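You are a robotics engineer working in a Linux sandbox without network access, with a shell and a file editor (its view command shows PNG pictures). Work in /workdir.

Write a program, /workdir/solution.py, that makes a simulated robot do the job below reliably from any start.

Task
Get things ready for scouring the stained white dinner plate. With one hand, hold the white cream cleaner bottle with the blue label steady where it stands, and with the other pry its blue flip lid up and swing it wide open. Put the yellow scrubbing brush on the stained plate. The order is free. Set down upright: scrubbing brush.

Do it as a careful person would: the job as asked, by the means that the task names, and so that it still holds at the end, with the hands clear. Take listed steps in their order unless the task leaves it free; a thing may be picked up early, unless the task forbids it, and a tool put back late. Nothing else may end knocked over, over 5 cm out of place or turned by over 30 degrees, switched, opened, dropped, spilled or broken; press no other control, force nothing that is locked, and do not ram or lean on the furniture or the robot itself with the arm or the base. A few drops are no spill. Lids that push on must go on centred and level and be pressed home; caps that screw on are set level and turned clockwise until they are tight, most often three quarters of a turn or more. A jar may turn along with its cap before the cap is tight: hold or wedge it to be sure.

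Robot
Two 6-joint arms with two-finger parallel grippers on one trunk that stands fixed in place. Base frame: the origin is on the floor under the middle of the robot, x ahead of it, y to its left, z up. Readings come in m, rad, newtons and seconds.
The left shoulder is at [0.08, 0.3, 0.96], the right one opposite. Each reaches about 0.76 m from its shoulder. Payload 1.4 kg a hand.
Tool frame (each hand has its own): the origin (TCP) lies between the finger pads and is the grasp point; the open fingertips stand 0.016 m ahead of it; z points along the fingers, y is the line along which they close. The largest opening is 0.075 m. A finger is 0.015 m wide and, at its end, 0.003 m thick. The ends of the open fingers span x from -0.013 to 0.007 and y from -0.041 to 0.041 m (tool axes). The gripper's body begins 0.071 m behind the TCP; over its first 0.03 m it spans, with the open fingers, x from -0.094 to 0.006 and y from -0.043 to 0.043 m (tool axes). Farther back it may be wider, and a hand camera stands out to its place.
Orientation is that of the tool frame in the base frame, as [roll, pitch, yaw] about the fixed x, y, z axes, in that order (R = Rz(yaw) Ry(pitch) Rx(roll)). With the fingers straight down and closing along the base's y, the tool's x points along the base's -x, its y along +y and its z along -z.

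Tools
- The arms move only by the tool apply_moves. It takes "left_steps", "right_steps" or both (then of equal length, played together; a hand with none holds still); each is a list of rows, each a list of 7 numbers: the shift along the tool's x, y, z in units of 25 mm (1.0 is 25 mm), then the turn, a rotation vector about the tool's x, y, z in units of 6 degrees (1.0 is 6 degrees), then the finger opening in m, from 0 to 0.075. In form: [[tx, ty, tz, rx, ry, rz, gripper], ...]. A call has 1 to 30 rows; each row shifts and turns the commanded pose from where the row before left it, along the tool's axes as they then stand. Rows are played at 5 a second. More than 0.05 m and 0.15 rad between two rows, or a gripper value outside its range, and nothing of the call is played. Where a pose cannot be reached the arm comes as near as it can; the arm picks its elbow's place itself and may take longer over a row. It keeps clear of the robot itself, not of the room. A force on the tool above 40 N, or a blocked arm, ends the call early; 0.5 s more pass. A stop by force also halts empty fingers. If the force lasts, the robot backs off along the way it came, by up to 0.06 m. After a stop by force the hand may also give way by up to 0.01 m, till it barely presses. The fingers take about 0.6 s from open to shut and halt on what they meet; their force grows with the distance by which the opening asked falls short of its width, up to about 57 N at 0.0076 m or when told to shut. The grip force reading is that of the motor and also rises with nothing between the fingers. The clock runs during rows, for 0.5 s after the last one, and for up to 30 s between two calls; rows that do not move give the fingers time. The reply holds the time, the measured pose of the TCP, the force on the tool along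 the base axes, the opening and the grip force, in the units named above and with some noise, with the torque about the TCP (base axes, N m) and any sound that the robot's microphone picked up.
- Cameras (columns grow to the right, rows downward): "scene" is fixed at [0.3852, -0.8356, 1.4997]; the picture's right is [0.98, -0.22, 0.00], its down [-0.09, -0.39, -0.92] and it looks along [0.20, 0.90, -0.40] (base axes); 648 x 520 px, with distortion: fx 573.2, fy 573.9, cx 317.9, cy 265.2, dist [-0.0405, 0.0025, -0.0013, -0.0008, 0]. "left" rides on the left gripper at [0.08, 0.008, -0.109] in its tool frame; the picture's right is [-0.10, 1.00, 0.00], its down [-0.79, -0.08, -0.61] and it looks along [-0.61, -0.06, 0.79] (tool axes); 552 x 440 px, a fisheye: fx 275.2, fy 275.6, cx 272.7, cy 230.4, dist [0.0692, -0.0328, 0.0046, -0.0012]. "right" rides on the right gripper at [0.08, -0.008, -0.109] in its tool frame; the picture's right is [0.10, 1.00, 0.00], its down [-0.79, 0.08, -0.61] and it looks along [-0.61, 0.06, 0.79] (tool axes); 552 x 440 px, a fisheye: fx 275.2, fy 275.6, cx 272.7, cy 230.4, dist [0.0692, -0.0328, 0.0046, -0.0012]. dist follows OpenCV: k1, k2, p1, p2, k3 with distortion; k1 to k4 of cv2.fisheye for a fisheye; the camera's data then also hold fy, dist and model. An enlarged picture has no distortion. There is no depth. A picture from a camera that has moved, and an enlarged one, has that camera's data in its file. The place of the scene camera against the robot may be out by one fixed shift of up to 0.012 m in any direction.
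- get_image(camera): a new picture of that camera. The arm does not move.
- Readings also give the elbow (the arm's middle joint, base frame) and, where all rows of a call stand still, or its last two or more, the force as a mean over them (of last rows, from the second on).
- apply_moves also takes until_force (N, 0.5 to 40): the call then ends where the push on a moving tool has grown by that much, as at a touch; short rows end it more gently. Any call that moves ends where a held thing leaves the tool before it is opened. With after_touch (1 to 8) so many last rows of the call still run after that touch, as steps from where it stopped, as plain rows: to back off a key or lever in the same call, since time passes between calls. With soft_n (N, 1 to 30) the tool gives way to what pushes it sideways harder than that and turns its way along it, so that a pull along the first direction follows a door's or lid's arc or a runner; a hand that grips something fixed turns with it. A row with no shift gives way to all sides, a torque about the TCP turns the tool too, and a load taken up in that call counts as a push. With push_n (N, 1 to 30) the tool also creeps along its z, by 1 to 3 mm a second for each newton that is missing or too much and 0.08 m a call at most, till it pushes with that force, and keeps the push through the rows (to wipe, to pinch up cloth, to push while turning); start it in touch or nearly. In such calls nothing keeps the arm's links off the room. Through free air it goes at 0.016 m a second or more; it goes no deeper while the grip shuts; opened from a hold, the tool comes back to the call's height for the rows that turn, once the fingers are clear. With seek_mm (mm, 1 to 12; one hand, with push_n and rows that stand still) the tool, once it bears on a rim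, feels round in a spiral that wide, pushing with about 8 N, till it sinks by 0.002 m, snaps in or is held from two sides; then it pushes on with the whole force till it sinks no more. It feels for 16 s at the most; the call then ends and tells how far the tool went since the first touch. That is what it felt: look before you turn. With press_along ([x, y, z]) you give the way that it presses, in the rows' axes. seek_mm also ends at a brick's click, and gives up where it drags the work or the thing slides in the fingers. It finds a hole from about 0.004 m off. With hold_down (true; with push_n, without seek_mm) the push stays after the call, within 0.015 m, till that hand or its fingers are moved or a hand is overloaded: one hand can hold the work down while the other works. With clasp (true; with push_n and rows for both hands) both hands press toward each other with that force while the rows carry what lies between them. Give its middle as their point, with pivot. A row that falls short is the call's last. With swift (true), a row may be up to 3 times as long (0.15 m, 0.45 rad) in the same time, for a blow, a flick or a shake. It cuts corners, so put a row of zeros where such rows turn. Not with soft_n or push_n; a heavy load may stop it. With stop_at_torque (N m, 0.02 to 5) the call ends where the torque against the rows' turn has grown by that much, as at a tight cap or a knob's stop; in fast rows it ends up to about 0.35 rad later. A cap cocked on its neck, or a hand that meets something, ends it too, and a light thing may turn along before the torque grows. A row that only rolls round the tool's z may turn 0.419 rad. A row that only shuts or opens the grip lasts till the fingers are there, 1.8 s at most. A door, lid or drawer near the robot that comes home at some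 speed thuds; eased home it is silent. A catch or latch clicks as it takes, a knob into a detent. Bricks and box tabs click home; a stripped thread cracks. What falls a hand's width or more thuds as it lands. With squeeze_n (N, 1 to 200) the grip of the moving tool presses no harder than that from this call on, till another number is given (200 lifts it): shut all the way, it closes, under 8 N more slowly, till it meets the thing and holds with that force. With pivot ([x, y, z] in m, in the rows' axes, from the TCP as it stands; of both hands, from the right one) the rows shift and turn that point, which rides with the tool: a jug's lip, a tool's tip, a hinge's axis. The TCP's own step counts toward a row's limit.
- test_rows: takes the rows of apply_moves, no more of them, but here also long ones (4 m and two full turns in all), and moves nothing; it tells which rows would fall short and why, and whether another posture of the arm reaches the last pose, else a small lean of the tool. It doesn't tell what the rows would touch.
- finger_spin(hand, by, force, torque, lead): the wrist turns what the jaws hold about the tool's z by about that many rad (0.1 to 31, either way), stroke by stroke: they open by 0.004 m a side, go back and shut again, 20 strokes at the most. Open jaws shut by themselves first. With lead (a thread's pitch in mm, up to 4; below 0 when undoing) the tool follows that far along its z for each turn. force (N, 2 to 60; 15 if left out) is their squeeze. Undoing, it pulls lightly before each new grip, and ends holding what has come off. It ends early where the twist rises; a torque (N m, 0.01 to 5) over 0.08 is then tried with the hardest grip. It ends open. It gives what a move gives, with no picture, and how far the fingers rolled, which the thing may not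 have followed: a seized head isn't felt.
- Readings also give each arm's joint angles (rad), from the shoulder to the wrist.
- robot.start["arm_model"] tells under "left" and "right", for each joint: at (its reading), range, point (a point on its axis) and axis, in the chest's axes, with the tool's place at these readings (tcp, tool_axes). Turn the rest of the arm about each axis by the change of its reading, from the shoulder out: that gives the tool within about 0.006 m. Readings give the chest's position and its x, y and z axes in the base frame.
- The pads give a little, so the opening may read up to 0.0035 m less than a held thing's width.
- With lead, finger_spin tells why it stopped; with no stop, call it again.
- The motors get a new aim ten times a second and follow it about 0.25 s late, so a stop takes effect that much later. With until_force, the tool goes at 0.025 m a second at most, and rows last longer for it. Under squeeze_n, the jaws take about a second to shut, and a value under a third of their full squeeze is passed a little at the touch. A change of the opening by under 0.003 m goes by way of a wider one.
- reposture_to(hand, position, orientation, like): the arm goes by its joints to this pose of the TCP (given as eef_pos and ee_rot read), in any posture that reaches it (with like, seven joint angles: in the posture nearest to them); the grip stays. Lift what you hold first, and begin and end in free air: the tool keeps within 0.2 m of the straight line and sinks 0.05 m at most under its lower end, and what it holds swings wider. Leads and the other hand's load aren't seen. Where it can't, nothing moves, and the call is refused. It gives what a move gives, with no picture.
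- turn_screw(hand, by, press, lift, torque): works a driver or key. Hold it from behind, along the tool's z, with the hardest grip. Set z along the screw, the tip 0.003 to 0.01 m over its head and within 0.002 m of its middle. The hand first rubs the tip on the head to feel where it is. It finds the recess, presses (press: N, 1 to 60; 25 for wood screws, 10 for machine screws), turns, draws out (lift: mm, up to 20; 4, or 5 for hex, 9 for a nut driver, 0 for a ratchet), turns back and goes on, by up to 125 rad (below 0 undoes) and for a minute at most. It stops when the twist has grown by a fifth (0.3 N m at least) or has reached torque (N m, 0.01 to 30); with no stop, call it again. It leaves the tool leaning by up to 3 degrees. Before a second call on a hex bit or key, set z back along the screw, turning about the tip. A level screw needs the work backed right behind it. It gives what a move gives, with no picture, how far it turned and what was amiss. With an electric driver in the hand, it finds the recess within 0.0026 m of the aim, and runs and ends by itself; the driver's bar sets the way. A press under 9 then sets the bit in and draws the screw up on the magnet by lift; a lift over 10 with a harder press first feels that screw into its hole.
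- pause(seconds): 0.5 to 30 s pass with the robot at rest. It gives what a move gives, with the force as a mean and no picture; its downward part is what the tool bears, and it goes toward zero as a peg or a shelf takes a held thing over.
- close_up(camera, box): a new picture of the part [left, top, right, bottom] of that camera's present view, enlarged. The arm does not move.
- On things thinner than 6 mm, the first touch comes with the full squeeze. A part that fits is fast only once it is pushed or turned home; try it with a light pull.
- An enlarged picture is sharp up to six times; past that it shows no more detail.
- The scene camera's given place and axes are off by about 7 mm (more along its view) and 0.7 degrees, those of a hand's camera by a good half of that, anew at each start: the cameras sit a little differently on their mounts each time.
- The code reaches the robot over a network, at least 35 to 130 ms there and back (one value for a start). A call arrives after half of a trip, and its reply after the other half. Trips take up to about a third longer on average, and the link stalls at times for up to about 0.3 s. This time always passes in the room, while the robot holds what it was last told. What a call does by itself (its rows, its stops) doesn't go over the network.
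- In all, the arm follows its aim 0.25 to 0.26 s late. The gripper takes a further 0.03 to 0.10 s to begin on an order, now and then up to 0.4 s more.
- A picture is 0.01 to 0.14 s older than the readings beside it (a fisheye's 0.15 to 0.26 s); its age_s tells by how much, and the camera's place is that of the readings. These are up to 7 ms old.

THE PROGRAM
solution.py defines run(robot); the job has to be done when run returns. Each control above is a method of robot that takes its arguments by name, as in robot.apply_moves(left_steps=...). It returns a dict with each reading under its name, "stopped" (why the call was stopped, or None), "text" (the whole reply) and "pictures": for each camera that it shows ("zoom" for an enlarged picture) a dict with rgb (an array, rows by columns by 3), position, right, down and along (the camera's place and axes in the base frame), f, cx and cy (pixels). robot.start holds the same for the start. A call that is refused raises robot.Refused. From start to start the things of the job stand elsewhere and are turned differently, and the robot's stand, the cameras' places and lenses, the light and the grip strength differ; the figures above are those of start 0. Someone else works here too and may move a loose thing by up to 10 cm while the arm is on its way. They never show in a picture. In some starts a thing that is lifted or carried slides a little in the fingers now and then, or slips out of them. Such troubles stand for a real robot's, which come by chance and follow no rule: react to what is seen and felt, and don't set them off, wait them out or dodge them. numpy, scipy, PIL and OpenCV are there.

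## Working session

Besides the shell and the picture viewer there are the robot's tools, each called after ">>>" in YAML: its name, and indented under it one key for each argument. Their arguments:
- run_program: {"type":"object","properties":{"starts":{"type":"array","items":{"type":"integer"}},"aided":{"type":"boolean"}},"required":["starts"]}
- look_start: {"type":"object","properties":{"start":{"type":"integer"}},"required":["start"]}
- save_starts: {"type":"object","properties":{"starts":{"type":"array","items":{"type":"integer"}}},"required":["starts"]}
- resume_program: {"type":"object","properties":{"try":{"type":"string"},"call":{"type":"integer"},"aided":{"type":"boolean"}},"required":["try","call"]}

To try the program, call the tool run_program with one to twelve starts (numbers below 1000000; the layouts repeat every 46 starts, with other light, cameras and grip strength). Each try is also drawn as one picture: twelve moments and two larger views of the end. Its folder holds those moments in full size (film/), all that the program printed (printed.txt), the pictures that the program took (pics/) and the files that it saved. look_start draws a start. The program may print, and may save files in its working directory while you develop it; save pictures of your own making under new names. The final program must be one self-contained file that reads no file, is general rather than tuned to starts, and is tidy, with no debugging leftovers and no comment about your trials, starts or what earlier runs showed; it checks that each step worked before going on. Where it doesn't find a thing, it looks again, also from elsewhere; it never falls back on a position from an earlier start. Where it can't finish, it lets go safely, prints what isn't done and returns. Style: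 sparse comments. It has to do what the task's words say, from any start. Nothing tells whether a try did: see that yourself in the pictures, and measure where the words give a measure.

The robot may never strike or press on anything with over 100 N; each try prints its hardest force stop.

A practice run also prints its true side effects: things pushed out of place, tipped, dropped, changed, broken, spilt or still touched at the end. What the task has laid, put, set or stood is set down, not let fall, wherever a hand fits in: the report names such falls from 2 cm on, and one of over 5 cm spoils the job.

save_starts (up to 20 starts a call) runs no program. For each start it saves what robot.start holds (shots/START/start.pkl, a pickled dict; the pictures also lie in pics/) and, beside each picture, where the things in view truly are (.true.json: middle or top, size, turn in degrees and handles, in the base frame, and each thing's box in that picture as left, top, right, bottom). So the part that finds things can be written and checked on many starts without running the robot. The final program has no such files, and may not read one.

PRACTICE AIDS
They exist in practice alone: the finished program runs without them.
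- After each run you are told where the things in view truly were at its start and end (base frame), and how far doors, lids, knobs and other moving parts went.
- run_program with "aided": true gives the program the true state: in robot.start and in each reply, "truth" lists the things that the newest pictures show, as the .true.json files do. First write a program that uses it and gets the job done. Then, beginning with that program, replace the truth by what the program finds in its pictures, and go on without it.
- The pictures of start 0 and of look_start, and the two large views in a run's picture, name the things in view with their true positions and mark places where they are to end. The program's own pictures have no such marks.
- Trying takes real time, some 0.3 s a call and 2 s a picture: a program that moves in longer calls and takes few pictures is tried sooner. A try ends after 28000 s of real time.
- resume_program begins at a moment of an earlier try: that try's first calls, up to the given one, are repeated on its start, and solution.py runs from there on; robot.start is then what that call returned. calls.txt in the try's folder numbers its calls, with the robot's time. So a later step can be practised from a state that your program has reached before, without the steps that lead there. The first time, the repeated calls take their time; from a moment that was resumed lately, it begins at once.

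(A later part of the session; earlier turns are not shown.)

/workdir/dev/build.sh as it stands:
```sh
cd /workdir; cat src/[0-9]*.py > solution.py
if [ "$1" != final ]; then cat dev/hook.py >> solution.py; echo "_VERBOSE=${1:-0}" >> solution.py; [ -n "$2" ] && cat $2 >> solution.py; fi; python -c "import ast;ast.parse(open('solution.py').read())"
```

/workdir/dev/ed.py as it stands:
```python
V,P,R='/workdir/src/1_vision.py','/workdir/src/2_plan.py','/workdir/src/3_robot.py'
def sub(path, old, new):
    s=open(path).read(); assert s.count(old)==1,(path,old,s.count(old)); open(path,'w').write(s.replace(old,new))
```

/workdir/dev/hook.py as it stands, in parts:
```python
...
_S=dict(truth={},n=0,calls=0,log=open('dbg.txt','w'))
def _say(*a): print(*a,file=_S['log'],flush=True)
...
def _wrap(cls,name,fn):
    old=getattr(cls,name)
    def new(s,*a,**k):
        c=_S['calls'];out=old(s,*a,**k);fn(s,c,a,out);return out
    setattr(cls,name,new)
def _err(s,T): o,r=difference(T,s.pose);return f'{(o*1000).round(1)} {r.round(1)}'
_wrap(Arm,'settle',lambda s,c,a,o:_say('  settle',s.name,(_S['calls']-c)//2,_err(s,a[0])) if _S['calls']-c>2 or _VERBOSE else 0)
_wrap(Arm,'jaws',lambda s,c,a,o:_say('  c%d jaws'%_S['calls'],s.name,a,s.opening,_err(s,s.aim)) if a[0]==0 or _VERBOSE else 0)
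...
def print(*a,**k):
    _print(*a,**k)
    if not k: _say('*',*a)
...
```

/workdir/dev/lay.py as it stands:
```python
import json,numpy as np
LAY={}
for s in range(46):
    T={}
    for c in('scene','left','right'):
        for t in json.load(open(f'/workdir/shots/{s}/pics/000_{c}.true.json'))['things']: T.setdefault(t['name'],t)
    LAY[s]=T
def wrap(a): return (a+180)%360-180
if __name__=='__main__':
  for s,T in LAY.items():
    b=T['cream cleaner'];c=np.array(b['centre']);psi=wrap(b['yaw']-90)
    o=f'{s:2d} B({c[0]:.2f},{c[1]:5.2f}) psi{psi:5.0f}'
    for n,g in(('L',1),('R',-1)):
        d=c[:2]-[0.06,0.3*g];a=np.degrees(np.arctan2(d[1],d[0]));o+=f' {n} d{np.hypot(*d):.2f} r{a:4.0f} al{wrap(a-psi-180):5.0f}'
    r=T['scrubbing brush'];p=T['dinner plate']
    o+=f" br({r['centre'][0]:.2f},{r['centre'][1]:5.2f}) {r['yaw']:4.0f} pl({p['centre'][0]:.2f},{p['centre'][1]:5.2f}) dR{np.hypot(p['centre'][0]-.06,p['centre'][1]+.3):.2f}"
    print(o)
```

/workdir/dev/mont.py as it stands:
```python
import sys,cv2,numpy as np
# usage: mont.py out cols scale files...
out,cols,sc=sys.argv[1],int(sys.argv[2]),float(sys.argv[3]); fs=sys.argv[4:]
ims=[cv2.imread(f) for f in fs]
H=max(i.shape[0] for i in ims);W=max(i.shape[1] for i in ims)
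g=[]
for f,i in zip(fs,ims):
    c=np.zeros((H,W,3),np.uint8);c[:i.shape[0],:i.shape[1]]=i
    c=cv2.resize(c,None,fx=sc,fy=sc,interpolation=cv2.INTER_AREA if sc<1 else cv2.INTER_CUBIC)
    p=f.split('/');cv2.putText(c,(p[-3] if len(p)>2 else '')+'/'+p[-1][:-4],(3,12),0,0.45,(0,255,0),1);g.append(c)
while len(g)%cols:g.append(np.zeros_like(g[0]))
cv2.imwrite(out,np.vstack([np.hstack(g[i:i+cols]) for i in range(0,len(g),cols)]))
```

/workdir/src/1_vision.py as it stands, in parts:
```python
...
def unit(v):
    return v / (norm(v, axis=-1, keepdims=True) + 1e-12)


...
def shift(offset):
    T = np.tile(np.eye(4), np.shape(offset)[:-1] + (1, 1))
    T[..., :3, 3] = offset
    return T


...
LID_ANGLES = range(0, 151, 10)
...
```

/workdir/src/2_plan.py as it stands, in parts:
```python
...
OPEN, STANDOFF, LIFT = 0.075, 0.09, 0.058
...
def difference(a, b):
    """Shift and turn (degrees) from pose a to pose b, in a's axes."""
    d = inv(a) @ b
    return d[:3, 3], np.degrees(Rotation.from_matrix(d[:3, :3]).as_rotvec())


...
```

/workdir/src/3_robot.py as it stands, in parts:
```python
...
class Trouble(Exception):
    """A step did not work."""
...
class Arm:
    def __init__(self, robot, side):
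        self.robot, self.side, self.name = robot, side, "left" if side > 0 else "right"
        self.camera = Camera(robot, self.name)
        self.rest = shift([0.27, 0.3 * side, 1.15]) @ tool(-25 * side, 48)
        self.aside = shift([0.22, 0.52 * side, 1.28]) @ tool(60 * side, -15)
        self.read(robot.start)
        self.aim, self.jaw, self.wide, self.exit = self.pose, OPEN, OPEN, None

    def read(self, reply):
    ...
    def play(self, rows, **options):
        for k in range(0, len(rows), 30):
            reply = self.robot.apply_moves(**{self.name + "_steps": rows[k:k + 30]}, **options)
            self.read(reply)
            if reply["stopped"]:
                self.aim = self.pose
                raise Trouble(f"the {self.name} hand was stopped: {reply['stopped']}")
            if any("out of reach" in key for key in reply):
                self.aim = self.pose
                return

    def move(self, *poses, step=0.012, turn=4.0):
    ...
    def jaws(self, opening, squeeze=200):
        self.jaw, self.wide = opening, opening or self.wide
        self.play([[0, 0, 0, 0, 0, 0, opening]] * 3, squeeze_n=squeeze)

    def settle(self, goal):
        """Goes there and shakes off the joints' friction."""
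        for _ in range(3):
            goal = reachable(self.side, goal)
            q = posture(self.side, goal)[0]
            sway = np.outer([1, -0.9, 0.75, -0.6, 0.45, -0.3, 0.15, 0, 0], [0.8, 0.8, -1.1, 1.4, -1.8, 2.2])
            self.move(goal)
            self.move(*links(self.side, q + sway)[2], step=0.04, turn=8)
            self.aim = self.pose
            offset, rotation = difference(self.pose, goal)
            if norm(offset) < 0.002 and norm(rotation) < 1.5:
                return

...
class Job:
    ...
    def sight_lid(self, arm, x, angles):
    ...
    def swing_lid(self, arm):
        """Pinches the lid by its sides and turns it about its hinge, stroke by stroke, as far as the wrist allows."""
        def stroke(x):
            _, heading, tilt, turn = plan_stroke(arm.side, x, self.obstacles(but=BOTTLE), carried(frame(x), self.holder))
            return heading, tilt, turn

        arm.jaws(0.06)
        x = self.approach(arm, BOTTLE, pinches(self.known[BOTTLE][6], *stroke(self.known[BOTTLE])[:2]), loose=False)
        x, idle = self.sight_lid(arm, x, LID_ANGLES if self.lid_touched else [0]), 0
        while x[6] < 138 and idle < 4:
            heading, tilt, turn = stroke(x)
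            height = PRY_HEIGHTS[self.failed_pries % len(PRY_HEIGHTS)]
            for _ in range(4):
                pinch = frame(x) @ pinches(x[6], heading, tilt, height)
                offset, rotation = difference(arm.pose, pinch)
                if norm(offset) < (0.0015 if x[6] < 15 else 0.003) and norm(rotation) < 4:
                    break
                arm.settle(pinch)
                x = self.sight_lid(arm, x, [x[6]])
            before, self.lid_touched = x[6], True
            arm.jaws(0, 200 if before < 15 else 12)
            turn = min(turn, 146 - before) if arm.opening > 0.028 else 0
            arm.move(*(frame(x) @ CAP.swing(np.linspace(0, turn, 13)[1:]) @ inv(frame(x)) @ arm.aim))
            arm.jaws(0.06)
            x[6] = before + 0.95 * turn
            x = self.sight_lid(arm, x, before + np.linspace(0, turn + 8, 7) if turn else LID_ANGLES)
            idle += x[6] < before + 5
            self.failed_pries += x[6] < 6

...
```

>>> resume_program:
  try: "runs/036_start39"
  call: 48
  aided: true

```text
start 39: the program ran to its end; ended at 417 s after 238 calls; force stops 0; side effects: none; picture: runs/038_start39/film.png
truly, at the start (base frame, m): cream cleaner middle [0.433, 0.152, 1.003], turned 60.0 degrees; cream cleaner flip lid middle [0.433, 0.152, 1.11], turned to -0.0 degrees (shut 0.0, open 150.0); scrubbing brush middle [0.548, -0.142, 0.942], turned -105.0 degrees; dinner plate middle [0.77, -0.187, 0.912], turned -90.0 degrees; dishwasher power button middle [0.395, 0.28, 0.771], slid to -0.0 (shut 0.0, open 0.002); dishwasher program dial middle [0.386, 0.22, 0.777], turned to 0.0 degrees (shut 0.0, open 240.0); dishwasher start button middle [0.395, -0.06, 0.771], slid to -0.0 (shut 0.0, open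 0.002); middle cupboard drawer middle [0.606, -0.386, 0.771], slid to 0.0 (shut 0.0, open 0.473); teaspoon middle [0.65, -0.55, 0.907], turned -90.0 degrees
truly, at the end (base frame, m): cream cleaner middle [0.435, 0.151, 1.003], turned 60.0 degrees; cream cleaner flip lid middle [0.402, 0.17, 1.115], turned to 144.2 degrees (shut 0.0, open 150.0); scrubbing brush middle [0.767, -0.185, 0.948], turned -172.0 degrees; dinner plate middle [0.77, -0.187, 0.912], turned -90.0 degrees; dishwasher program dial middle [0.386, 0.22, 0.777], turned to 0.0 degrees (shut 0.0, open 240.0)
truly, parts that move: cream cleaner flip lid turns from 0 (shut) to 150 (open) degrees: -0 at the start, -0 to 144.2 on the way, 144.2 at the end; dishwasher power button slides from 0 (shut) to 2 (open) mm: -0 at the start, -0 to -0 on the way, -0 at the end; dishwasher program dial turns from 0 (shut) to 240 (open) degrees: 0 at the start, 0 to 0 on the way, 0 at the end; dishwasher start button slides from 0 (shut) to 2 (open) mm: -0 at the start, -0 to -0 on the way, -0 at the end; middle cupboard drawer slides from 0 (shut) to 473 (open) mm: 0 at the start, 0 to 0 on the way, 0 at the end
solution.py:1147: RuntimeWarning: invalid value encountered in arcsin
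  def _ht(G): return 'h%.0f t%.0f r%.0f'%(azimuth(G[:3,2]),np.degrees(np.arcsin(-G[2,2])),np.degrees(np.arcsin(G[2,1])))
```

```bash
cd /workdir; sed -i 's/np.arcsin(G\[2,1\])/np.arcsin(G[2,1]*.99999)/' dev/hook.py; grep -v "Plate\|Bottle\|settle" runs/038_start39/dbg.txt | head -34 | cut -c1-150
```

```text
c1 apply_moves None ['left hand out of reach, approached as far as the arm can: row 3 (row 3: joint 4 at its end (1 is at the shoulder); short by 0.00
  mount left [-2.3  0.6  8.8]
c6 apply_moves None ['right hand out of reach, approached as far as the arm can: row 3 (row 3: joint 4 at its end (1 is at the shoulder); short by 0.0
  mount right [-4.9 -0.7  0.8]
fit03 c16 Brush q0.44 [523 -142 898|0.4 10.0 240.7|-0] true [531 -137 879|106.0 0.0 -124.0] H 0.04
fit04 c16 Brush q0.70 [537 -140 899|-0.4 -1.0 236.0|106] true [531 -137 879|106.0 0.0 -124.0] H 0.04
fit05 c16 Brush q0.61 [546 -112 884|-3.9 8.3 54.8|-105] true [531 -137 879|106.0 0.0 -124.0] H 0.04
plan brush 7.1 -1 h-144 t-0 rnan [537 -140 900|0.0 0.0 -144.0]
  c17 jaws right (0.04,) 0.0397 [ 0.6 -0.7 -0.5] [0.2 0.5 0.3]
fit06 c19 Brush q0.71 [537 -140 899|-0.3 -0.8 235.9|106] true [531 -137 879|106.0 0.0 -124.0] H 0.11
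fit07 c21 Brush q0.70 [537 -140 899|-0.3 -0.9 235.9|106] true [531 -137 879|106.0 0.0 -124.0] H 0.11
fit08 c22 Brush q0.92 [535 -131 901|-0.2 -2.4 237.0|106] true [531 -137 879|106.0 0.0 -124.0] H 0.05
fit09 c27 Brush q0.79 [536 -132 901|0.2 -2.3 236.7|106] true [531 -137 879|106.0 0.0 -124.0] H 0.015
fit10 c30 Brush q0.81 [535 -131 901|-0.0 -1.4 237.2|105] true [531 -137 879|106.0 0.0 -124.0] H 0.015
  c33 jaws right (0,) 0.0171 [ 0.2 -0.5  0. ] [ 0.1 -0.   0. ]
  carry [-17, -3, 9, 0, 1, 2, 1, 2, 2]
fit11 c49 Brush q0.29 [545 -123 949|-8.3 4.9 -142.8|0] true [534 -139 957|1.0 0.0 -147.0] H 0.05
  lower 9 [-2.3  2.2  1.4] [-0.3 -0.1  0.1] 0.0171
  c61 jaws right (0.04,) 0.0401 [-3.1  7.1  1.6] [-0.8 -0.1 -0.7]
fit14 c69 Brush q0.93 [536 -148 903|-1.0 1.1 214.5|0] true [533 -138 900|0.0 0.0 -146.0] H 0.04
plan brush 2.7 -1 h180 t20 r0 [766 -193 911|0.0 0.0 -171.3]
  c70 jaws right (0.06,) 0.06 [ 1.9  3.2 -3.4] [ 0.6 -1.8 -0.2]
fit15 c72 Brush q0.94 [536 -147 902|-0.9 0.9 214.3|0] true [533 -138 900|0.0 0.0 -146.0] H 0.11
fit16 c74 Brush q0.94 [536 -147 902|-0.9 0.9 214.3|0] true [533 -138 900|0.0 0.0 -146.0] H 0.11
fit17 c75 Brush q0.92 [535 -136 900|-1.5 -0.7 214.8|0] true [533 -138 900|0.0 0.0 -146.0] H 0.05
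fit18 c80 Brush q0.84 [538 -137 901|-1.1 -0.2 213.9|-0] true [533 -138 900|0.0 0.0 -146.0] H 0.015
fit19 c83 Brush q0.84 [537 -138 901|-1.4 -0.3 214.9|-0] true [533 -138 900|0.0 0.0 -146.0] H 0.015
  c86 jaws right (0,) 0.0255 [-0.  -0.1  0. ] [ 0. -0.  0.]
  carry [-18, -4, 8, -5, 2, 0, -1, -2, -1]
fit21 c103 Brush q0.79 [764 -198 960|-1.7 0.7 -171.1|0] true [760 -191 960|0.0 0.0 -172.0] H 0.05
  lower 7 [-5.9 -0.5  4.8] [ 0.1 -2.1  0. ] 0.0255
  c117 jaws right (0.06,) 0.0604 [-5.2 -0.2  4.9] [ 0.1 -2.   0.1]
fit24 c125 Brush q0.96 [771 -191 905|-1.3 1.0 189.0|0] true [767 -185 906|0.0 0.0 -172.0] H 0.04
plan hold 1.3 -1 h0 t4 r0 z-89
```

View /workdir/runs/038_start39/film.png

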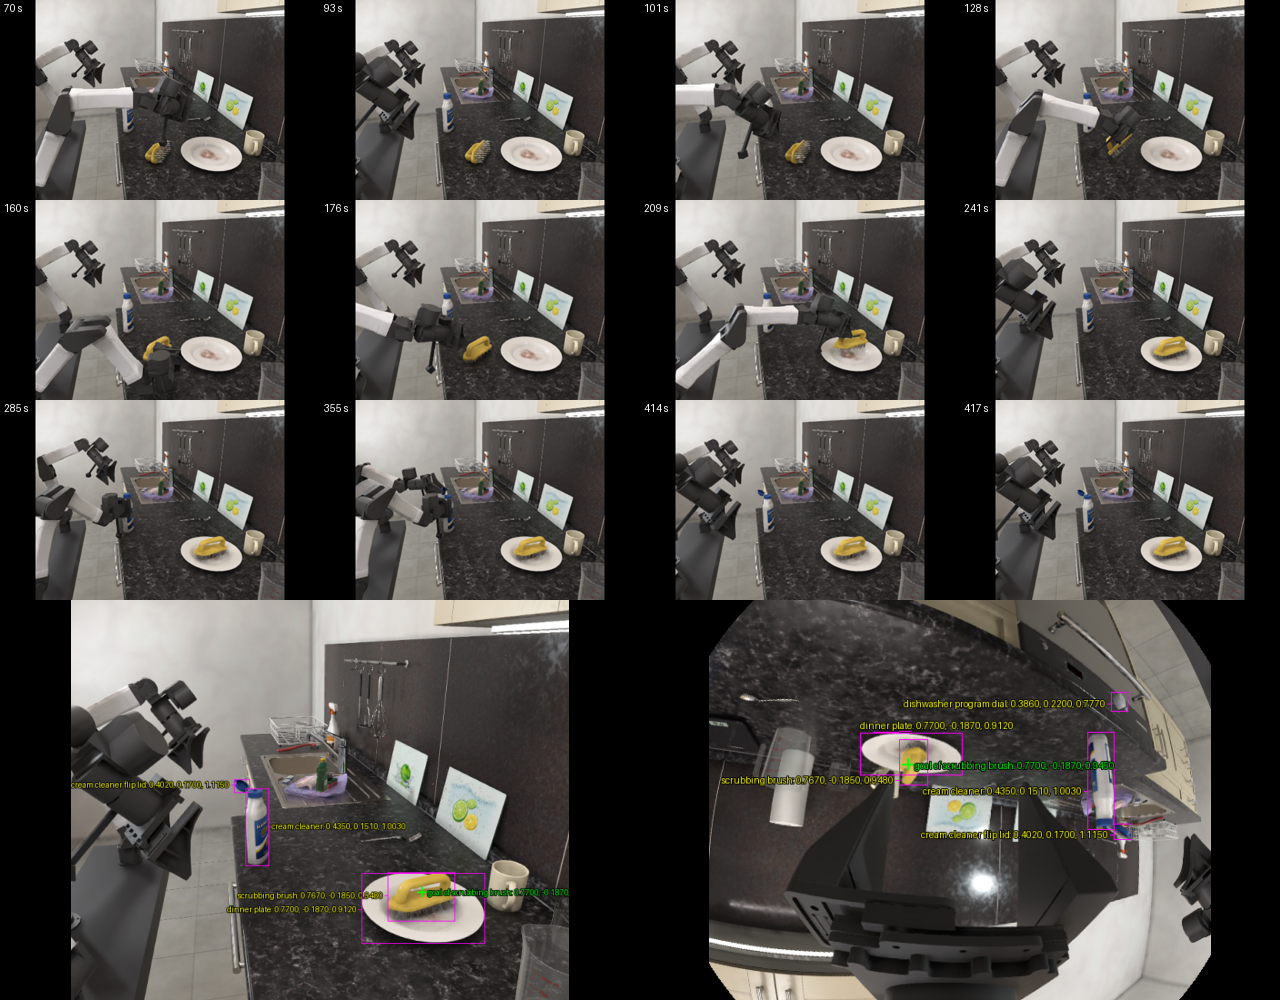

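```bash
cd /workdir; python dev/sum.py 036 35 45; python dev/sum.py 035; python dev/sum.py 038
```

```text
35(35) |brush 4.9 1 h0 t25 r0 J25 |brush 1.3 -1 h0 t25 r0 J26 |hold 11.9 1 h-7 t4 r0 z-89 J46 0/0 J39 19/21 18/21 J40 43/40 44/47 45/47 46/47 J40 56/56 57/56 J39 68/56 64/56^5.0 61/56^5.0 62/106^3.0 81/106^3.0 83/138^3.0 J0 90/140^3.0 94/140^3.0 96/140^3.0 J39 118/144 J40 132/149 J40 145/150 S150/150
45(45) |brush 6.8 -1 h-173 t15 r24 J26 |hold 2.0 1 h180 t12 r0 z-107 J45 0/0 J39 16/11 13/11 11/11 9/11 J39 43/48 44/48 45/48 J40 66/63 64/63 61/63 60/63 J40 81/78 78/78 76/78 J40 82/80 80/80 78/80 J39 86/83 83/83 81/83 J40 93/89 92/89 91/89 90/89 J40 100/98 99/98 J40 107/105 108/106 106/106 J40 137/117 131/117 129/117 127/117 J39 124/110 121/110 118/110 J40 131/129 J40 146/144 S144/144
3(3) |brush 5.4 1 h-8 t18 r-24 J26 |hold 1.4 -1 h0 t4 r0 z-89 J45 0/0 J39 36/33 33/33 32/32 J40 65/67 64/67 J40 99/101 97/101 J40 134/133 133/134 132/134 J39 144/146 S146/146
11(11) |brush 5.2 1 h176 t20 r-12 J26 |hold 2.4 -1 h0 t4 r0 z-89 J45 0/0 J39 31/32 J40 61/62 60/62 J40 87/85 85/85 82/85 J40 101/103 102/103 100/103 J40 118/121 J40 150/149 S149/149
17(17) |brush 1.9 -1 h6 t24 r12 J26 |hold 2.6 1 h0 t12 r0 z-107 J45 0/0 J39 36/38 37/38 37/37 J40 71/74 72/74 J40 107/106 108/106 J40 117/119 J40 136/138 J40 145/144 S145/144
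20(20) |brush 7.0 -1 h-9 t36 r-12 J26 |brush 3.6 -1 h0 t20 r0 J25 |hold 1.9 1 h180 t4 r0 z-89 J45 0/0 J39 31/27 29/27 J40 56/52 55/52 J40 82/80 79/80 76/80 74/80 J40 106/103 104/103 104/104 J40 130/128 129/128 129/129 J40 147/146 S144/146
26(26) |brush 10.0 -1 h-45 t58 r-24 J26 |brush 4.8 -1 h0 t20 r0 * the brush has been moved |brush 5.0 -1 h-4 t20 r-12 J26 |hold 1.4 -1 h0 t4 r0 z-89 J45 0/0 J39 0/0 J39 38/35 36/35 35/35 J40 67/68 64/68 J40 100/102 101/102 J39 138/137 J39 147/145 S146/145
28(28) |brush 4.5 -1 h8 t18 r24 J26 |hold 1.7 -1 h180 t12 r0 z-107 J45 0/0 J39 36/37 J40 63/67 67/67 68/67 J40 110/98 107/98 J40 132/126 133/126 128/126 126/126 J40 146/145 S144/145
37(37) |brush 7.6 -1 h-45 t58 r-24 J25 |brush 1.6 -1 h0 t25 r0 J26 |hold 1.6 -1 h0 t4 r0 z-89 J45 0/0 J39 20/22 15/22 18/22 16/22 J40 53/56 54/56 53/56 J40 90/94 89/94 J40 127/130 J40 149/148 S149/148
41(41) |brush 13.2 -1 h-40 t42 r-36 J23 09Brq0.16 |brush 5.7 -1 h-7 t15 r-24 J26 |hold 1.6 -1 h0 t12 r0 z-107 J45 0/0 J39 37/35 35/35 J40 68/70 67/70 66/70 J40 100/104 102/104 J39 140/139 S139/139
39(39) !c1   ['left : row 3 (row 3: joint 4 at its end ; short by 0.007 m and 0.122 rad)'] !c6   ['right : row 3 (row 3: joint 4 at its end ; short by 0.007 m and 0.122 rad)'] 03Brq0.44 |brush 7.1 -1 h-144 t-0 rnan J40 J17 11Brq0.29 J40 |brush 2.7 -1 h180 t20 r0 J60 J26 J60 |hold 1.3 -1 h0 t4 r0 z-89 J75 J45 J60 0/0 J39 J60 24/21 21/21 J40 J60 38/44 42/44 43/44 J40 J60 70/73 69/73 70/73 J40 J60 97/98 J40 J60 130/128 J40 J60 141/144 J60 J75 141/144
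```

```bash
cd /workdir; grep -n "plan hold" runs/036_start45/dbg.txt; sed -n '/plan hold/,$p' runs/036_start45/dbg.txt | cut -c1-125 | sed -n '18,62p'; cd dev; python t6.py h 45 35 11
```

```text
22:plan hold 2.0 1 h180 t12 r0 z-107
fit25 c113 Cap q0.93 [553 65 1129|1.9 -5.7 149.7|-0] true [554 62 1106|0.0 0.0 147.0|-0] H 
  settle right 2 [ 1.4 -0.4  0.8] [-0.3 -0.1  0.2]
fit26 c118 Cap q0.94 [552 65 1128|1.8 -5.8 150.2|-0] true [554 62 1106|0.0 0.0 147.0|-0] H 
fit27 c121 Cap q0.93 [552 65 1129|1.9 -5.7 150.8|-0] true [554 62 1106|0.0 0.0 147.0|-0] H 
  c122 jaws right (0, 200) 0.0389 [-0.2 -0.4 -0.1] [ 0.1  0.  -0.1]
fit28 c125 Cap q0.89 [548 58 1126|-2.8 -4.3 150.0|16] true [558 66 1106|1.0 0.0 148.0|11] H 
  settle right 3 [-0.1 -1.3  0.7] [ 0.2 -0.3  0.2]
fit29 c132 Cap q0.79 [556 67 1129|-0.7 -4.7 149.8|13] true [557 65 1106|1.0 0.0 148.0|11] H 
  settle right 2 [ 1.1  0.2 -0.8] [0.  0.2 0.1]
fit30 c137 Cap q0.84 [550 61 1128|-1.0 -5.0 150.5|11] true [557 65 1106|1.0 0.0 148.0|11] H 
fit31 c140 Cap q0.89 [551 62 1130|0.6 -5.9 150.7|9] true [557 65 1106|1.0 0.0 148.0|11] H 
  c141 jaws right (0, 200) 0.0389 [-0.2 -0.5 -0.1] [ 0.2 -0.  -0. ]
fit32 c144 Cap q0.86 [548 58 1125|1.1 -6.7 148.5|43] true [560 70 1106|1.0 0.0 149.0|48] H 
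  settle right 2 [-0.5 -0.9 -0.2] [ 0.2 -0.  -0.1]
fit33 c149 Cap q0.87 [555 68 1131|2.9 -5.8 150.2|44] true [560 69 1106|1.0 0.0 149.0|48] H 
  settle right 3 [ 0.5  0.4 -1.2] [0.1 0.3 0.1]
fit34 c156 Cap q0.82 [556 67 1130|2.4 -6.4 151.5|45] true [560 69 1106|1.0 0.0 149.0|48] H 
  c157 jaws right (0, 12) 0.0396 [-1.1 -1.8 -0.4] [ 0.4 -0.1 -0.1]
fit35 c160 Cap q0.76 [550 62 1126|-2.4 -5.5 149.1|66] true [560 70 1106|0.0 0.0 149.0|63] H 
  settle right 2 [-0.2  0.6  1.6] [ 0.1 -0.1  0. ]
fit36 c165 Cap q0.88 [556 71 1130|0.6 -5.6 151.2|64] true [560 69 1106|1.0 0.0 149.0|63] H 
  settle right 2 [-0.8  0.2  0.4] [ 0.3 -0.2  0.1]
fit37 c170 Cap q0.85 [556 67 1130|1.5 -6.2 151.0|61] true [560 69 1106|1.0 0.0 149.0|63] H 
  settle right 3 [-6.7 -0.5 -1.7] [ 0.2 -0.7 -0.5]
fit38 c177 Cap q0.86 [555 66 1130|2.1 -6.7 151.2|60] true [560 68 1106|1.0 0.0 149.0|63] H 
  settle right 2 [1.7 0.5 0.8] [ 0.   0.2 -0. ]
fit39 c182 Cap q0.82 [554 66 1130|2.0 -6.5 150.1|60] true [560 68 1106|1.0 0.0 149.0|63] H 
  c183 jaws right (0, 12) 0.0396 [ 1.3  0.2 -0.2] [0.  0.3 0.3]
fit40 c186 Cap q0.83 [549 61 1126|-2.9 -5.4 148.2|81] true [561 69 1106|0.0 0.0 149.0|78] H 
  settle right 3 [ 0.4 -0.4  0.4] [ 0.1  0.2 -0.3]
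fit41 c193 Cap q0.91 [556 71 1130|0.1 -5.2 150.8|78] true [560 68 1106|1.0 0.0 149.0|78] H 
fit42 c196 Cap q0.93 [556 69 1130|1.3 -5.9 151.0|76] true [560 68 1106|1.0 0.0 149.0|78] H 
  settle right 3 [-5.4  1.2 -2.1] [-0.2 -0.5 -0.2]
fit43 c203 Cap q0.91 [556 67 1131|1.8 -6.5 150.9|76] true [560 68 1106|1.0 0.0 148.0|78] H 
  settle right 3 [-1.9 -0.5 -0.3] [ 0.3 -0.2 -0.1]
fit44 c210 Cap q0.90 [555 67 1130|2.1 -6.6 150.1|76] true [560 68 1106|1.0 0.0 148.0|78] H 
  c211 jaws right (0, 12) 0.0396 [-0.8  0.3 -0.3] [-0.2 -0.1 -0. ]
fit45 c214 Cap q0.85 [550 60 1125|-2.2 -5.6 147.9|82] true [560 68 1106|0.0 0.0 149.0|80] H 
fit46 c217 Cap q0.92 [557 70 1131|-0.2 -5.6 151.0|80] true [560 68 1106|0.0 0.0 149.0|80] H 
fit47 c220 Cap q0.91 [557 67 1130|1.4 -6.1 150.4|78] true [560 68 1106|0.0 0.0 149.0|80] H 
  c221 jaws right (0, 12) 0.0393 [-3.7 -0.8 -0.9] [ 0.3 -0.3 -0.2]
fit48 c224 Cap q0.82 [550 60 1125|-2.9 -5.4 148.2|86] true [561 68 1106|0.0 0.0 149.0|83] H 
  settle right 2 [-0.7  0.2  0.2] [ 0.   0.  -0.3]
fit49 c229 Cap q0.91 [557 70 1130|0.5 -5.2 150.6|83] true [560 68 1106|0.0 0.0 149.0|83] H 
  settle right 2 [-0.3  0.3  0.5] [ 0.  -0.   0.1]
11 br 0.0| hold 1.6 R d0 t4 z-89 | 0.4 g28 B8 t36 +36; 0.1 g33 B0 t30 +36; 0.4 g25 B0 t24 +36; 0.8s
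35 br 0.0| hold 10.2 L d-7 t12 z-107 | 4.3 g14 F-8 t-12 +24; 3.2 g13 F-8 t-18 +24; 4.6 g17 F-8 t-6 +12; 0.9s
45 br 0.0| hold 1.9 L d0 t4 z-89 | 0.8 g20 B-8 t18 +36; 0.3 g30 B-8 t18 +36; 0.4 g25 B0 t24 +36; 0.9s
```

```bash
cd /workdir; sed -n '/plan hold/,$p' runs/036_start35/dbg.txt | cut -c1-125 | sed -n '24,52p'; python dev/mont.py dev/m.png 5 0.55 runs/036_start35/fit{38,39,40,41,42,43,44,45,46,47}.jpg
```

```text
fit36 c200 Cap q0.82 [621 -5 1105|-0.5 2.3 347.3|19] true [617 -4 1106|0.0 0.0 -10.0|21] H 
  settle right 3 [-1.1 -0.3 -0.9] [-0.1  0.  -0.1]
fit37 c207 Cap q0.78 [620 -2 1105|-1.3 2.9 347.3|19] true [617 -4 1106|0.0 0.0 -10.0|21] H 
  settle right 3 [-4.2 -1.6 -1.1] [ 0.3 -0.5 -0.5]
fit38 c214 Cap q0.79 [619 -1 1105|-1.3 2.9 348.9|18] true [617 -4 1106|0.0 0.0 -10.0|21] H 
  settle right 3 [-2.7 -0.8  0.1] [ 0.4 -0.1 -0.2]
fit39 c221 Cap q0.79 [619 -1 1105|-1.4 3.1 350.2|18] true [617 -4 1106|0.0 0.0 -10.0|21] H 
  settle right 3 [0.4 0.2 0.2] [-0.2  0.   0.3]
fit40 c228 Cap q0.76 [619 -0 1104|-1.5 3.0 350.3|18] true [617 -3 1106|0.0 0.0 -10.0|21] H 
  c229 jaws right (0, 12) 0.0397 [ 2.5 -0.7  1.9] [0.5 0.1 0. ]
fit41 c232 Cap q0.89 [618 0 1105|-3.6 3.8 350.1|43] true [618 -3 1106|0.0 0.0 -10.0|40] H 
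  settle right 3 [-2.5  5.3  2.3] [-1.1  0.2 -0.2]
fit42 c239 Cap q0.77 [619 -8 1104|0.1 2.0 350.0|44] true [616 -5 1106|1.0 0.0 -11.0|47] H 
  settle right 3 [ 2.3 -0.5  0.4] [-0.  -0.3 -0.1]
fit43 c246 Cap q0.79 [621 -4 1106|-0.4 2.8 350.2|45] true [617 -4 1106|0.0 0.0 -11.0|47] H 
fit44 c249 Cap q0.79 [621 -4 1105|-0.3 2.5 348.8|46] true [617 -4 1106|0.0 0.0 -11.0|47] H 
  c250 jaws right (0, 12) 0.0397 [-0.2 -1.5 -0.3] [ 0.4 -0.1  0.3]
fit45 c253 Cap q0.87 [619 -3 1105|-0.7 1.9 347.3|56] true [617 -4 1106|0.0 0.0 -11.0|56] H 
  settle right 3 [-5.6  4.   1.2] [-1.  -0.4 -0.1]
fit46 c260 Cap q0.86 [619 -2 1105|0.1 1.8 347.1|57] true [618 -4 1106|0.0 0.0 -11.0|56] H 
  settle right 3 [-6.3  0.9  0.4] [-0.  -0.5 -0.5]
fit47 c267 Cap q0.85 [620 -5 1105|0.1 2.1 346.8|57] true [618 -4 1106|0.0 0.0 -11.0|56] H 
  settle right 3 [-4.7  0.5  0.5] [ 0.1 -0.6 -0.3]
fit48 c274 Cap q0.85 [620 -6 1104|0.4 1.8 346.3|57] true [617 -5 1106|0.0 0.0 -11.0|56] H 
  settle right 3 [-4.8  0.7 -0.1] [-0.2 -0.1 -0.3]
fit49 c281 Cap q0.85 [619 -8 1103|0.9 1.5 345.9|57] true [617 -6 1106|1.0 0.0 -12.0|56] H 
  c282 jaws right (0, 12) 0.0386 [38.3 -3.  -7. ] [-0.1  3.9  3.3]
fit50 c285 Cap q0.73 [620 -3 1105|1.7 1.3 345.3|68] true [618 -4 1106|0.0 0.0 -11.0|56] H 
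  settle right 3 [  5.3 -10.9  -0.3] [2.9 0.2 0.2]
```

View /workdir/dev/m.png

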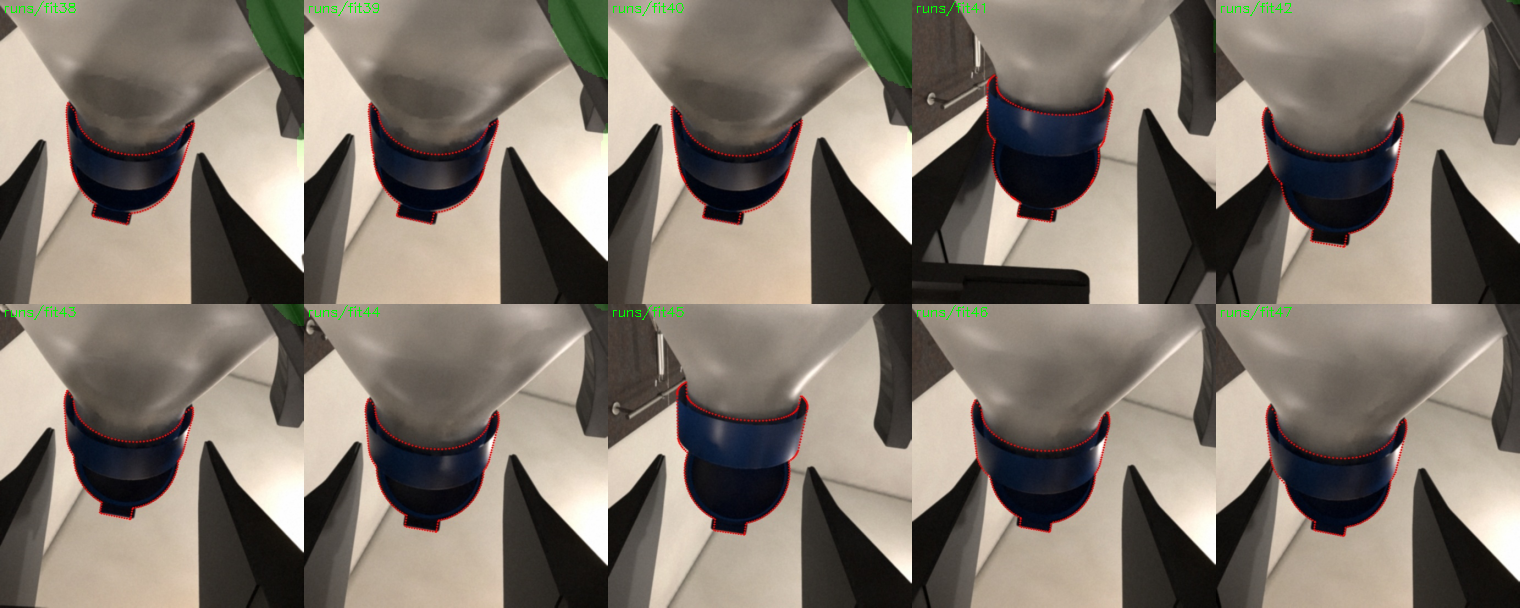

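```bash
cd /workdir; cat > solution.py <<'E'
def run(robot):
    keep=lambda r:print('\n'.join(l[:260] for l in r['text'].split('\n') if l.startswith('right') or 'row' in l))
    keep(robot.start)
    print(robot.test_rows(right_steps=[[0,0,0,0,0,0,0.06]])['text'][:600])
    print(robot.test_rows(right_steps=[[0.4,0,0,0,0,0,0.06]])['text'][:600])
    keep(robot.apply_moves(right_steps=[[0,0,0,0,0,0,0.06]]*3))
    keep(robot.apply_moves(right_steps=[[0,0,0,0,0,0,0.045]]*3))
    robot.get_image(camera='scene');robot.close_up(camera='scene',box=[130,60,400,280])
E
```

```text
(no output)
```

>>> resume_program:
  try: "runs/036_start35"
  call: 280

```text
start 35: the program ran to its end; ended at 407 s after 6 calls; force stops 0; side effects: cream cleaner is still touched; picture: runs/039_start35/film.png
truly, at the start (base frame, m): cream cleaner middle [0.616, -0.005, 1.003], turned -10.0 degrees; cream cleaner flip lid middle [0.616, -0.005, 1.11], turned to -0.0 degrees (shut 0.0, open 150.0); scrubbing brush middle [0.49, -0.231, 0.942], turned -72.0 degrees; dinner plate middle [0.77, -0.293, 0.912], turned -90.0 degrees; dishwasher power button middle [0.395, 0.18, 0.771], slid to -0.0 (shut 0.0, open 0.002); dishwasher start button middle [0.395, -0.16, 0.771], slid to -0.0 (shut 0.0, open 0.002); dishwasher program dial middle [0.386, 0.12, 0.777], turned to 0.0 degrees (shut 0.0, open 240.0); middle cupboard drawer middle [0.606, -0.486, 0.771], slid to 0.0 (shut 0.0, open 0.473)
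truly, at the end (base frame, m): cream cleaner middle [0.617, -0.005, 1.003], turned -11.0 degrees; cream cleaner flip lid middle [0.618, -0.001, 1.122], turned to 35.8 degrees (shut 0.0, open 150.0); scrubbing brush middle [0.769, -0.295, 0.948], turned 2.0 degrees; dinner plate middle [0.77, -0.293, 0.912], turned -90.0 degrees; fork middle [0.85, 0.082, 0.911], turned -10.0 degrees; dishwasher program dial middle [0.386, 0.12, 0.777], turned to 0.0 degrees (shut 0.0, open 240.0); dishwasher start button middle [0.395, -0.16, 0.771], slid to -0.0 (shut 0.0, open 0.002); dishwasher power button middle [0.395, 0.18, 0.771], slid to -0.0 (shut 0.0, open 0.002)
truly, parts that move: cream cleaner flip lid turns from 0 (shut) to 150 (open) degrees: -0 at the start, -0 to 56 on the way, 35.8 at the end; dishwasher power button slides from 0 (shut) to 2 (open) mm: -0 at the start, -0 to -0 on the way, -0 at the end; dishwasher start button slides from 0 (shut) to 2 (open) mm: -0 at the start, -0 to -0 on the way, -0 at the end; dishwasher program dial turns from 0 (shut) to 240 (open) degrees: 0 at the start, 0 to 0 on the way, 0 at the end; middle cupboard drawer slides from 0 (shut) to 473 (open) mm: 0 at the start, 0 to 0 on the way, 0 at the end
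right_eef_pos: [0.6219, 0.0026, 1.1306]
right_ee_rot: [0.129, 1.363, 1.321]
right_contact_force: [-0.2, 0.6, 6.7]
right_torque: [-0.22, 0.44, -0.03]
right_opening: 0.0597
right_grip_force: 0.2
right_joint angles: [0.279, 0.749, 0.0, 1.213, -0.719, 0.688, 0.284]
right_elbow: [0.252, -0.2452, 1.1528]
right joints allow a turn about the tool's z of: [1.745, -2.269]
every row is in reach
every row is in reach
right_eef_pos: [0.6219, 0.0026, 1.1305]
right_ee_rot: [0.129, 1.363, 1.321]
right_contact_force: [0.2, 0.6, 6.0]
right_mean force: [-0.2, 0.63, 6.39]
right_torque: [-0.25, 0.43, -0.1]
right_opening: 0.0597
right_grip_force: 0.2
right_joint angles: [0.279, 0.749, 0.0, 1.213, -0.719, 0.688, 0.284]
right_elbow: [0.252, -0.2452, 1.1528]
right joints allow a turn about the tool's z of: [1.745, -2.269]
right_eef_pos: [0.6245, 0.0025, 1.0946]
right_ee_rot: [0.511, 1.409, 1.707]
right_contact_force: [-2.3, -0.8, 1.5]
right_mean force: [-1.75, -0.63, 2.2]
right_torque: [0.03, 0.0, -0.01]
right_opening: 0.0447
right_grip_force: 0.0
right_joint angles: [0.276, 0.775, 0.0, 1.237, -0.672, 0.668, 0.262]
right_elbow: [0.257, -0.2441, 1.1481]
right joints allow a turn about the tool's z of: [1.745, -2.269]
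```

```bash
cd /workdir; ls runs/039_start35/pics runs/039_start35/film; python dev/mont.py dev/m.png 2 1 runs/039_start35/pics/*zoom*.png runs/036_start35/fit49.jpg
```

```text
runs/039_start35/film:
00_0s.png
01_32s.png
02_51s.png
03_75s.png
04_103s.png
05_132s.png
06_156s.png
07_199s.png
08_249s.png
09_310s.png
10_366s.png
11_407s.png

runs/039_start35/pics:
325_scene.json
325_scene.png
326_zoom.json
326_zoom.png
```

View /workdir/dev/m.png

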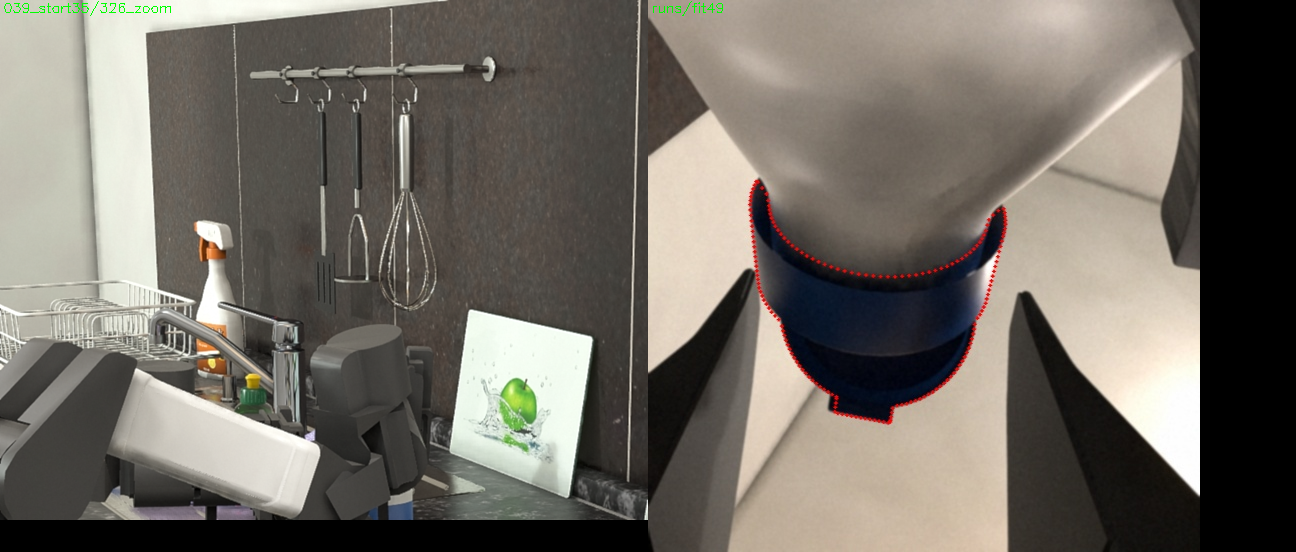

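```bash
cd /workdir; python - <<'E'
import sys;sys.path.insert(0,'dev')
from ed import *
sub(R,'''        self.aim, self.jaw, self.wide, self.exit = self.pose, OPEN, OPEN, None
''','''        self.aim, self.bias = self.pose, np.eye(4)  # the commanded pose is bias @ aim
        self.jaw, self.wide, self.exit = OPEN, OPEN, None
''')
sub(R,'''            if reply["stopped"]:
                self.aim = self.pose
                raise Trouble(f"the {self.name} hand was stopped: {reply['stopped']}")
            if any("out of reach" in key for key in reply):
                self.aim = self.pose
                return
''','''            if reply["stopped"] or any("out of reach" in key for key in reply):
                self.aim, self.bias = self.pose, np.eye(4)
                if reply["stopped"]:
                    raise Trouble(f"the {self.name} hand was stopped: {reply['stopped']}")
                return
''')
sub(R,'''        """Goes there and shakes off the joints' friction."""''','''        """Goes there, shakes off the joints' friction and makes up for the rest, but does not bear on what blocks it."""''')
sub(R,'''            self.aim = self.pose
            offset, rotation = difference(self.pose, goal)
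''','''            command = self.bias @ self.aim
            stretch = (command - self.pose)[:3, 3]
            self.aim = shift(max(norm(stretch) - 0.022, 0) * unit(stretch)) @ self.pose
            self.bias = command @ inv(self.aim)
            offset, rotation = difference(self.pose, goal)
''')
sub(R,'''x, idle = self.sight_lid(arm, x, LID_ANGLES if self.lid_touched else [0]), 0''','''x, idle, squeeze = self.sight_lid(arm, x, LID_ANGLES if self.lid_touched else [0]), 0, 12''')
sub(R,'arm.jaws(0, 200 if before < 15 else 12)','arm.jaws(0, 200 if before < 15 else squeeze)')
sub(R,'''            idle += x[6] < before + 5
''','''            squeeze = 35 if before >= 15 and x[6] < before + turn / 2 else squeeze
            idle += x[6] < before + 5
''')
sub('dev/hook.py',"""_wrap(Arm,'settle',lambda s,c,a,o:_say('  settle',s.name,(_S['calls']-c)//2,_err(s,a[0])) if _S['calls']-c>2 or _VERBOSE else 0)""",
"""_wrap(Arm,'settle',lambda s,c,a,o:_say('  settle',s.name,(_S['calls']-c)//2,_err(s,a[0]),'stretch',((s.bias@s.aim-s.pose)[:3,3]*1000).round()))""")
E
bash dev/build.sh 0
```

```text
(no output)
```

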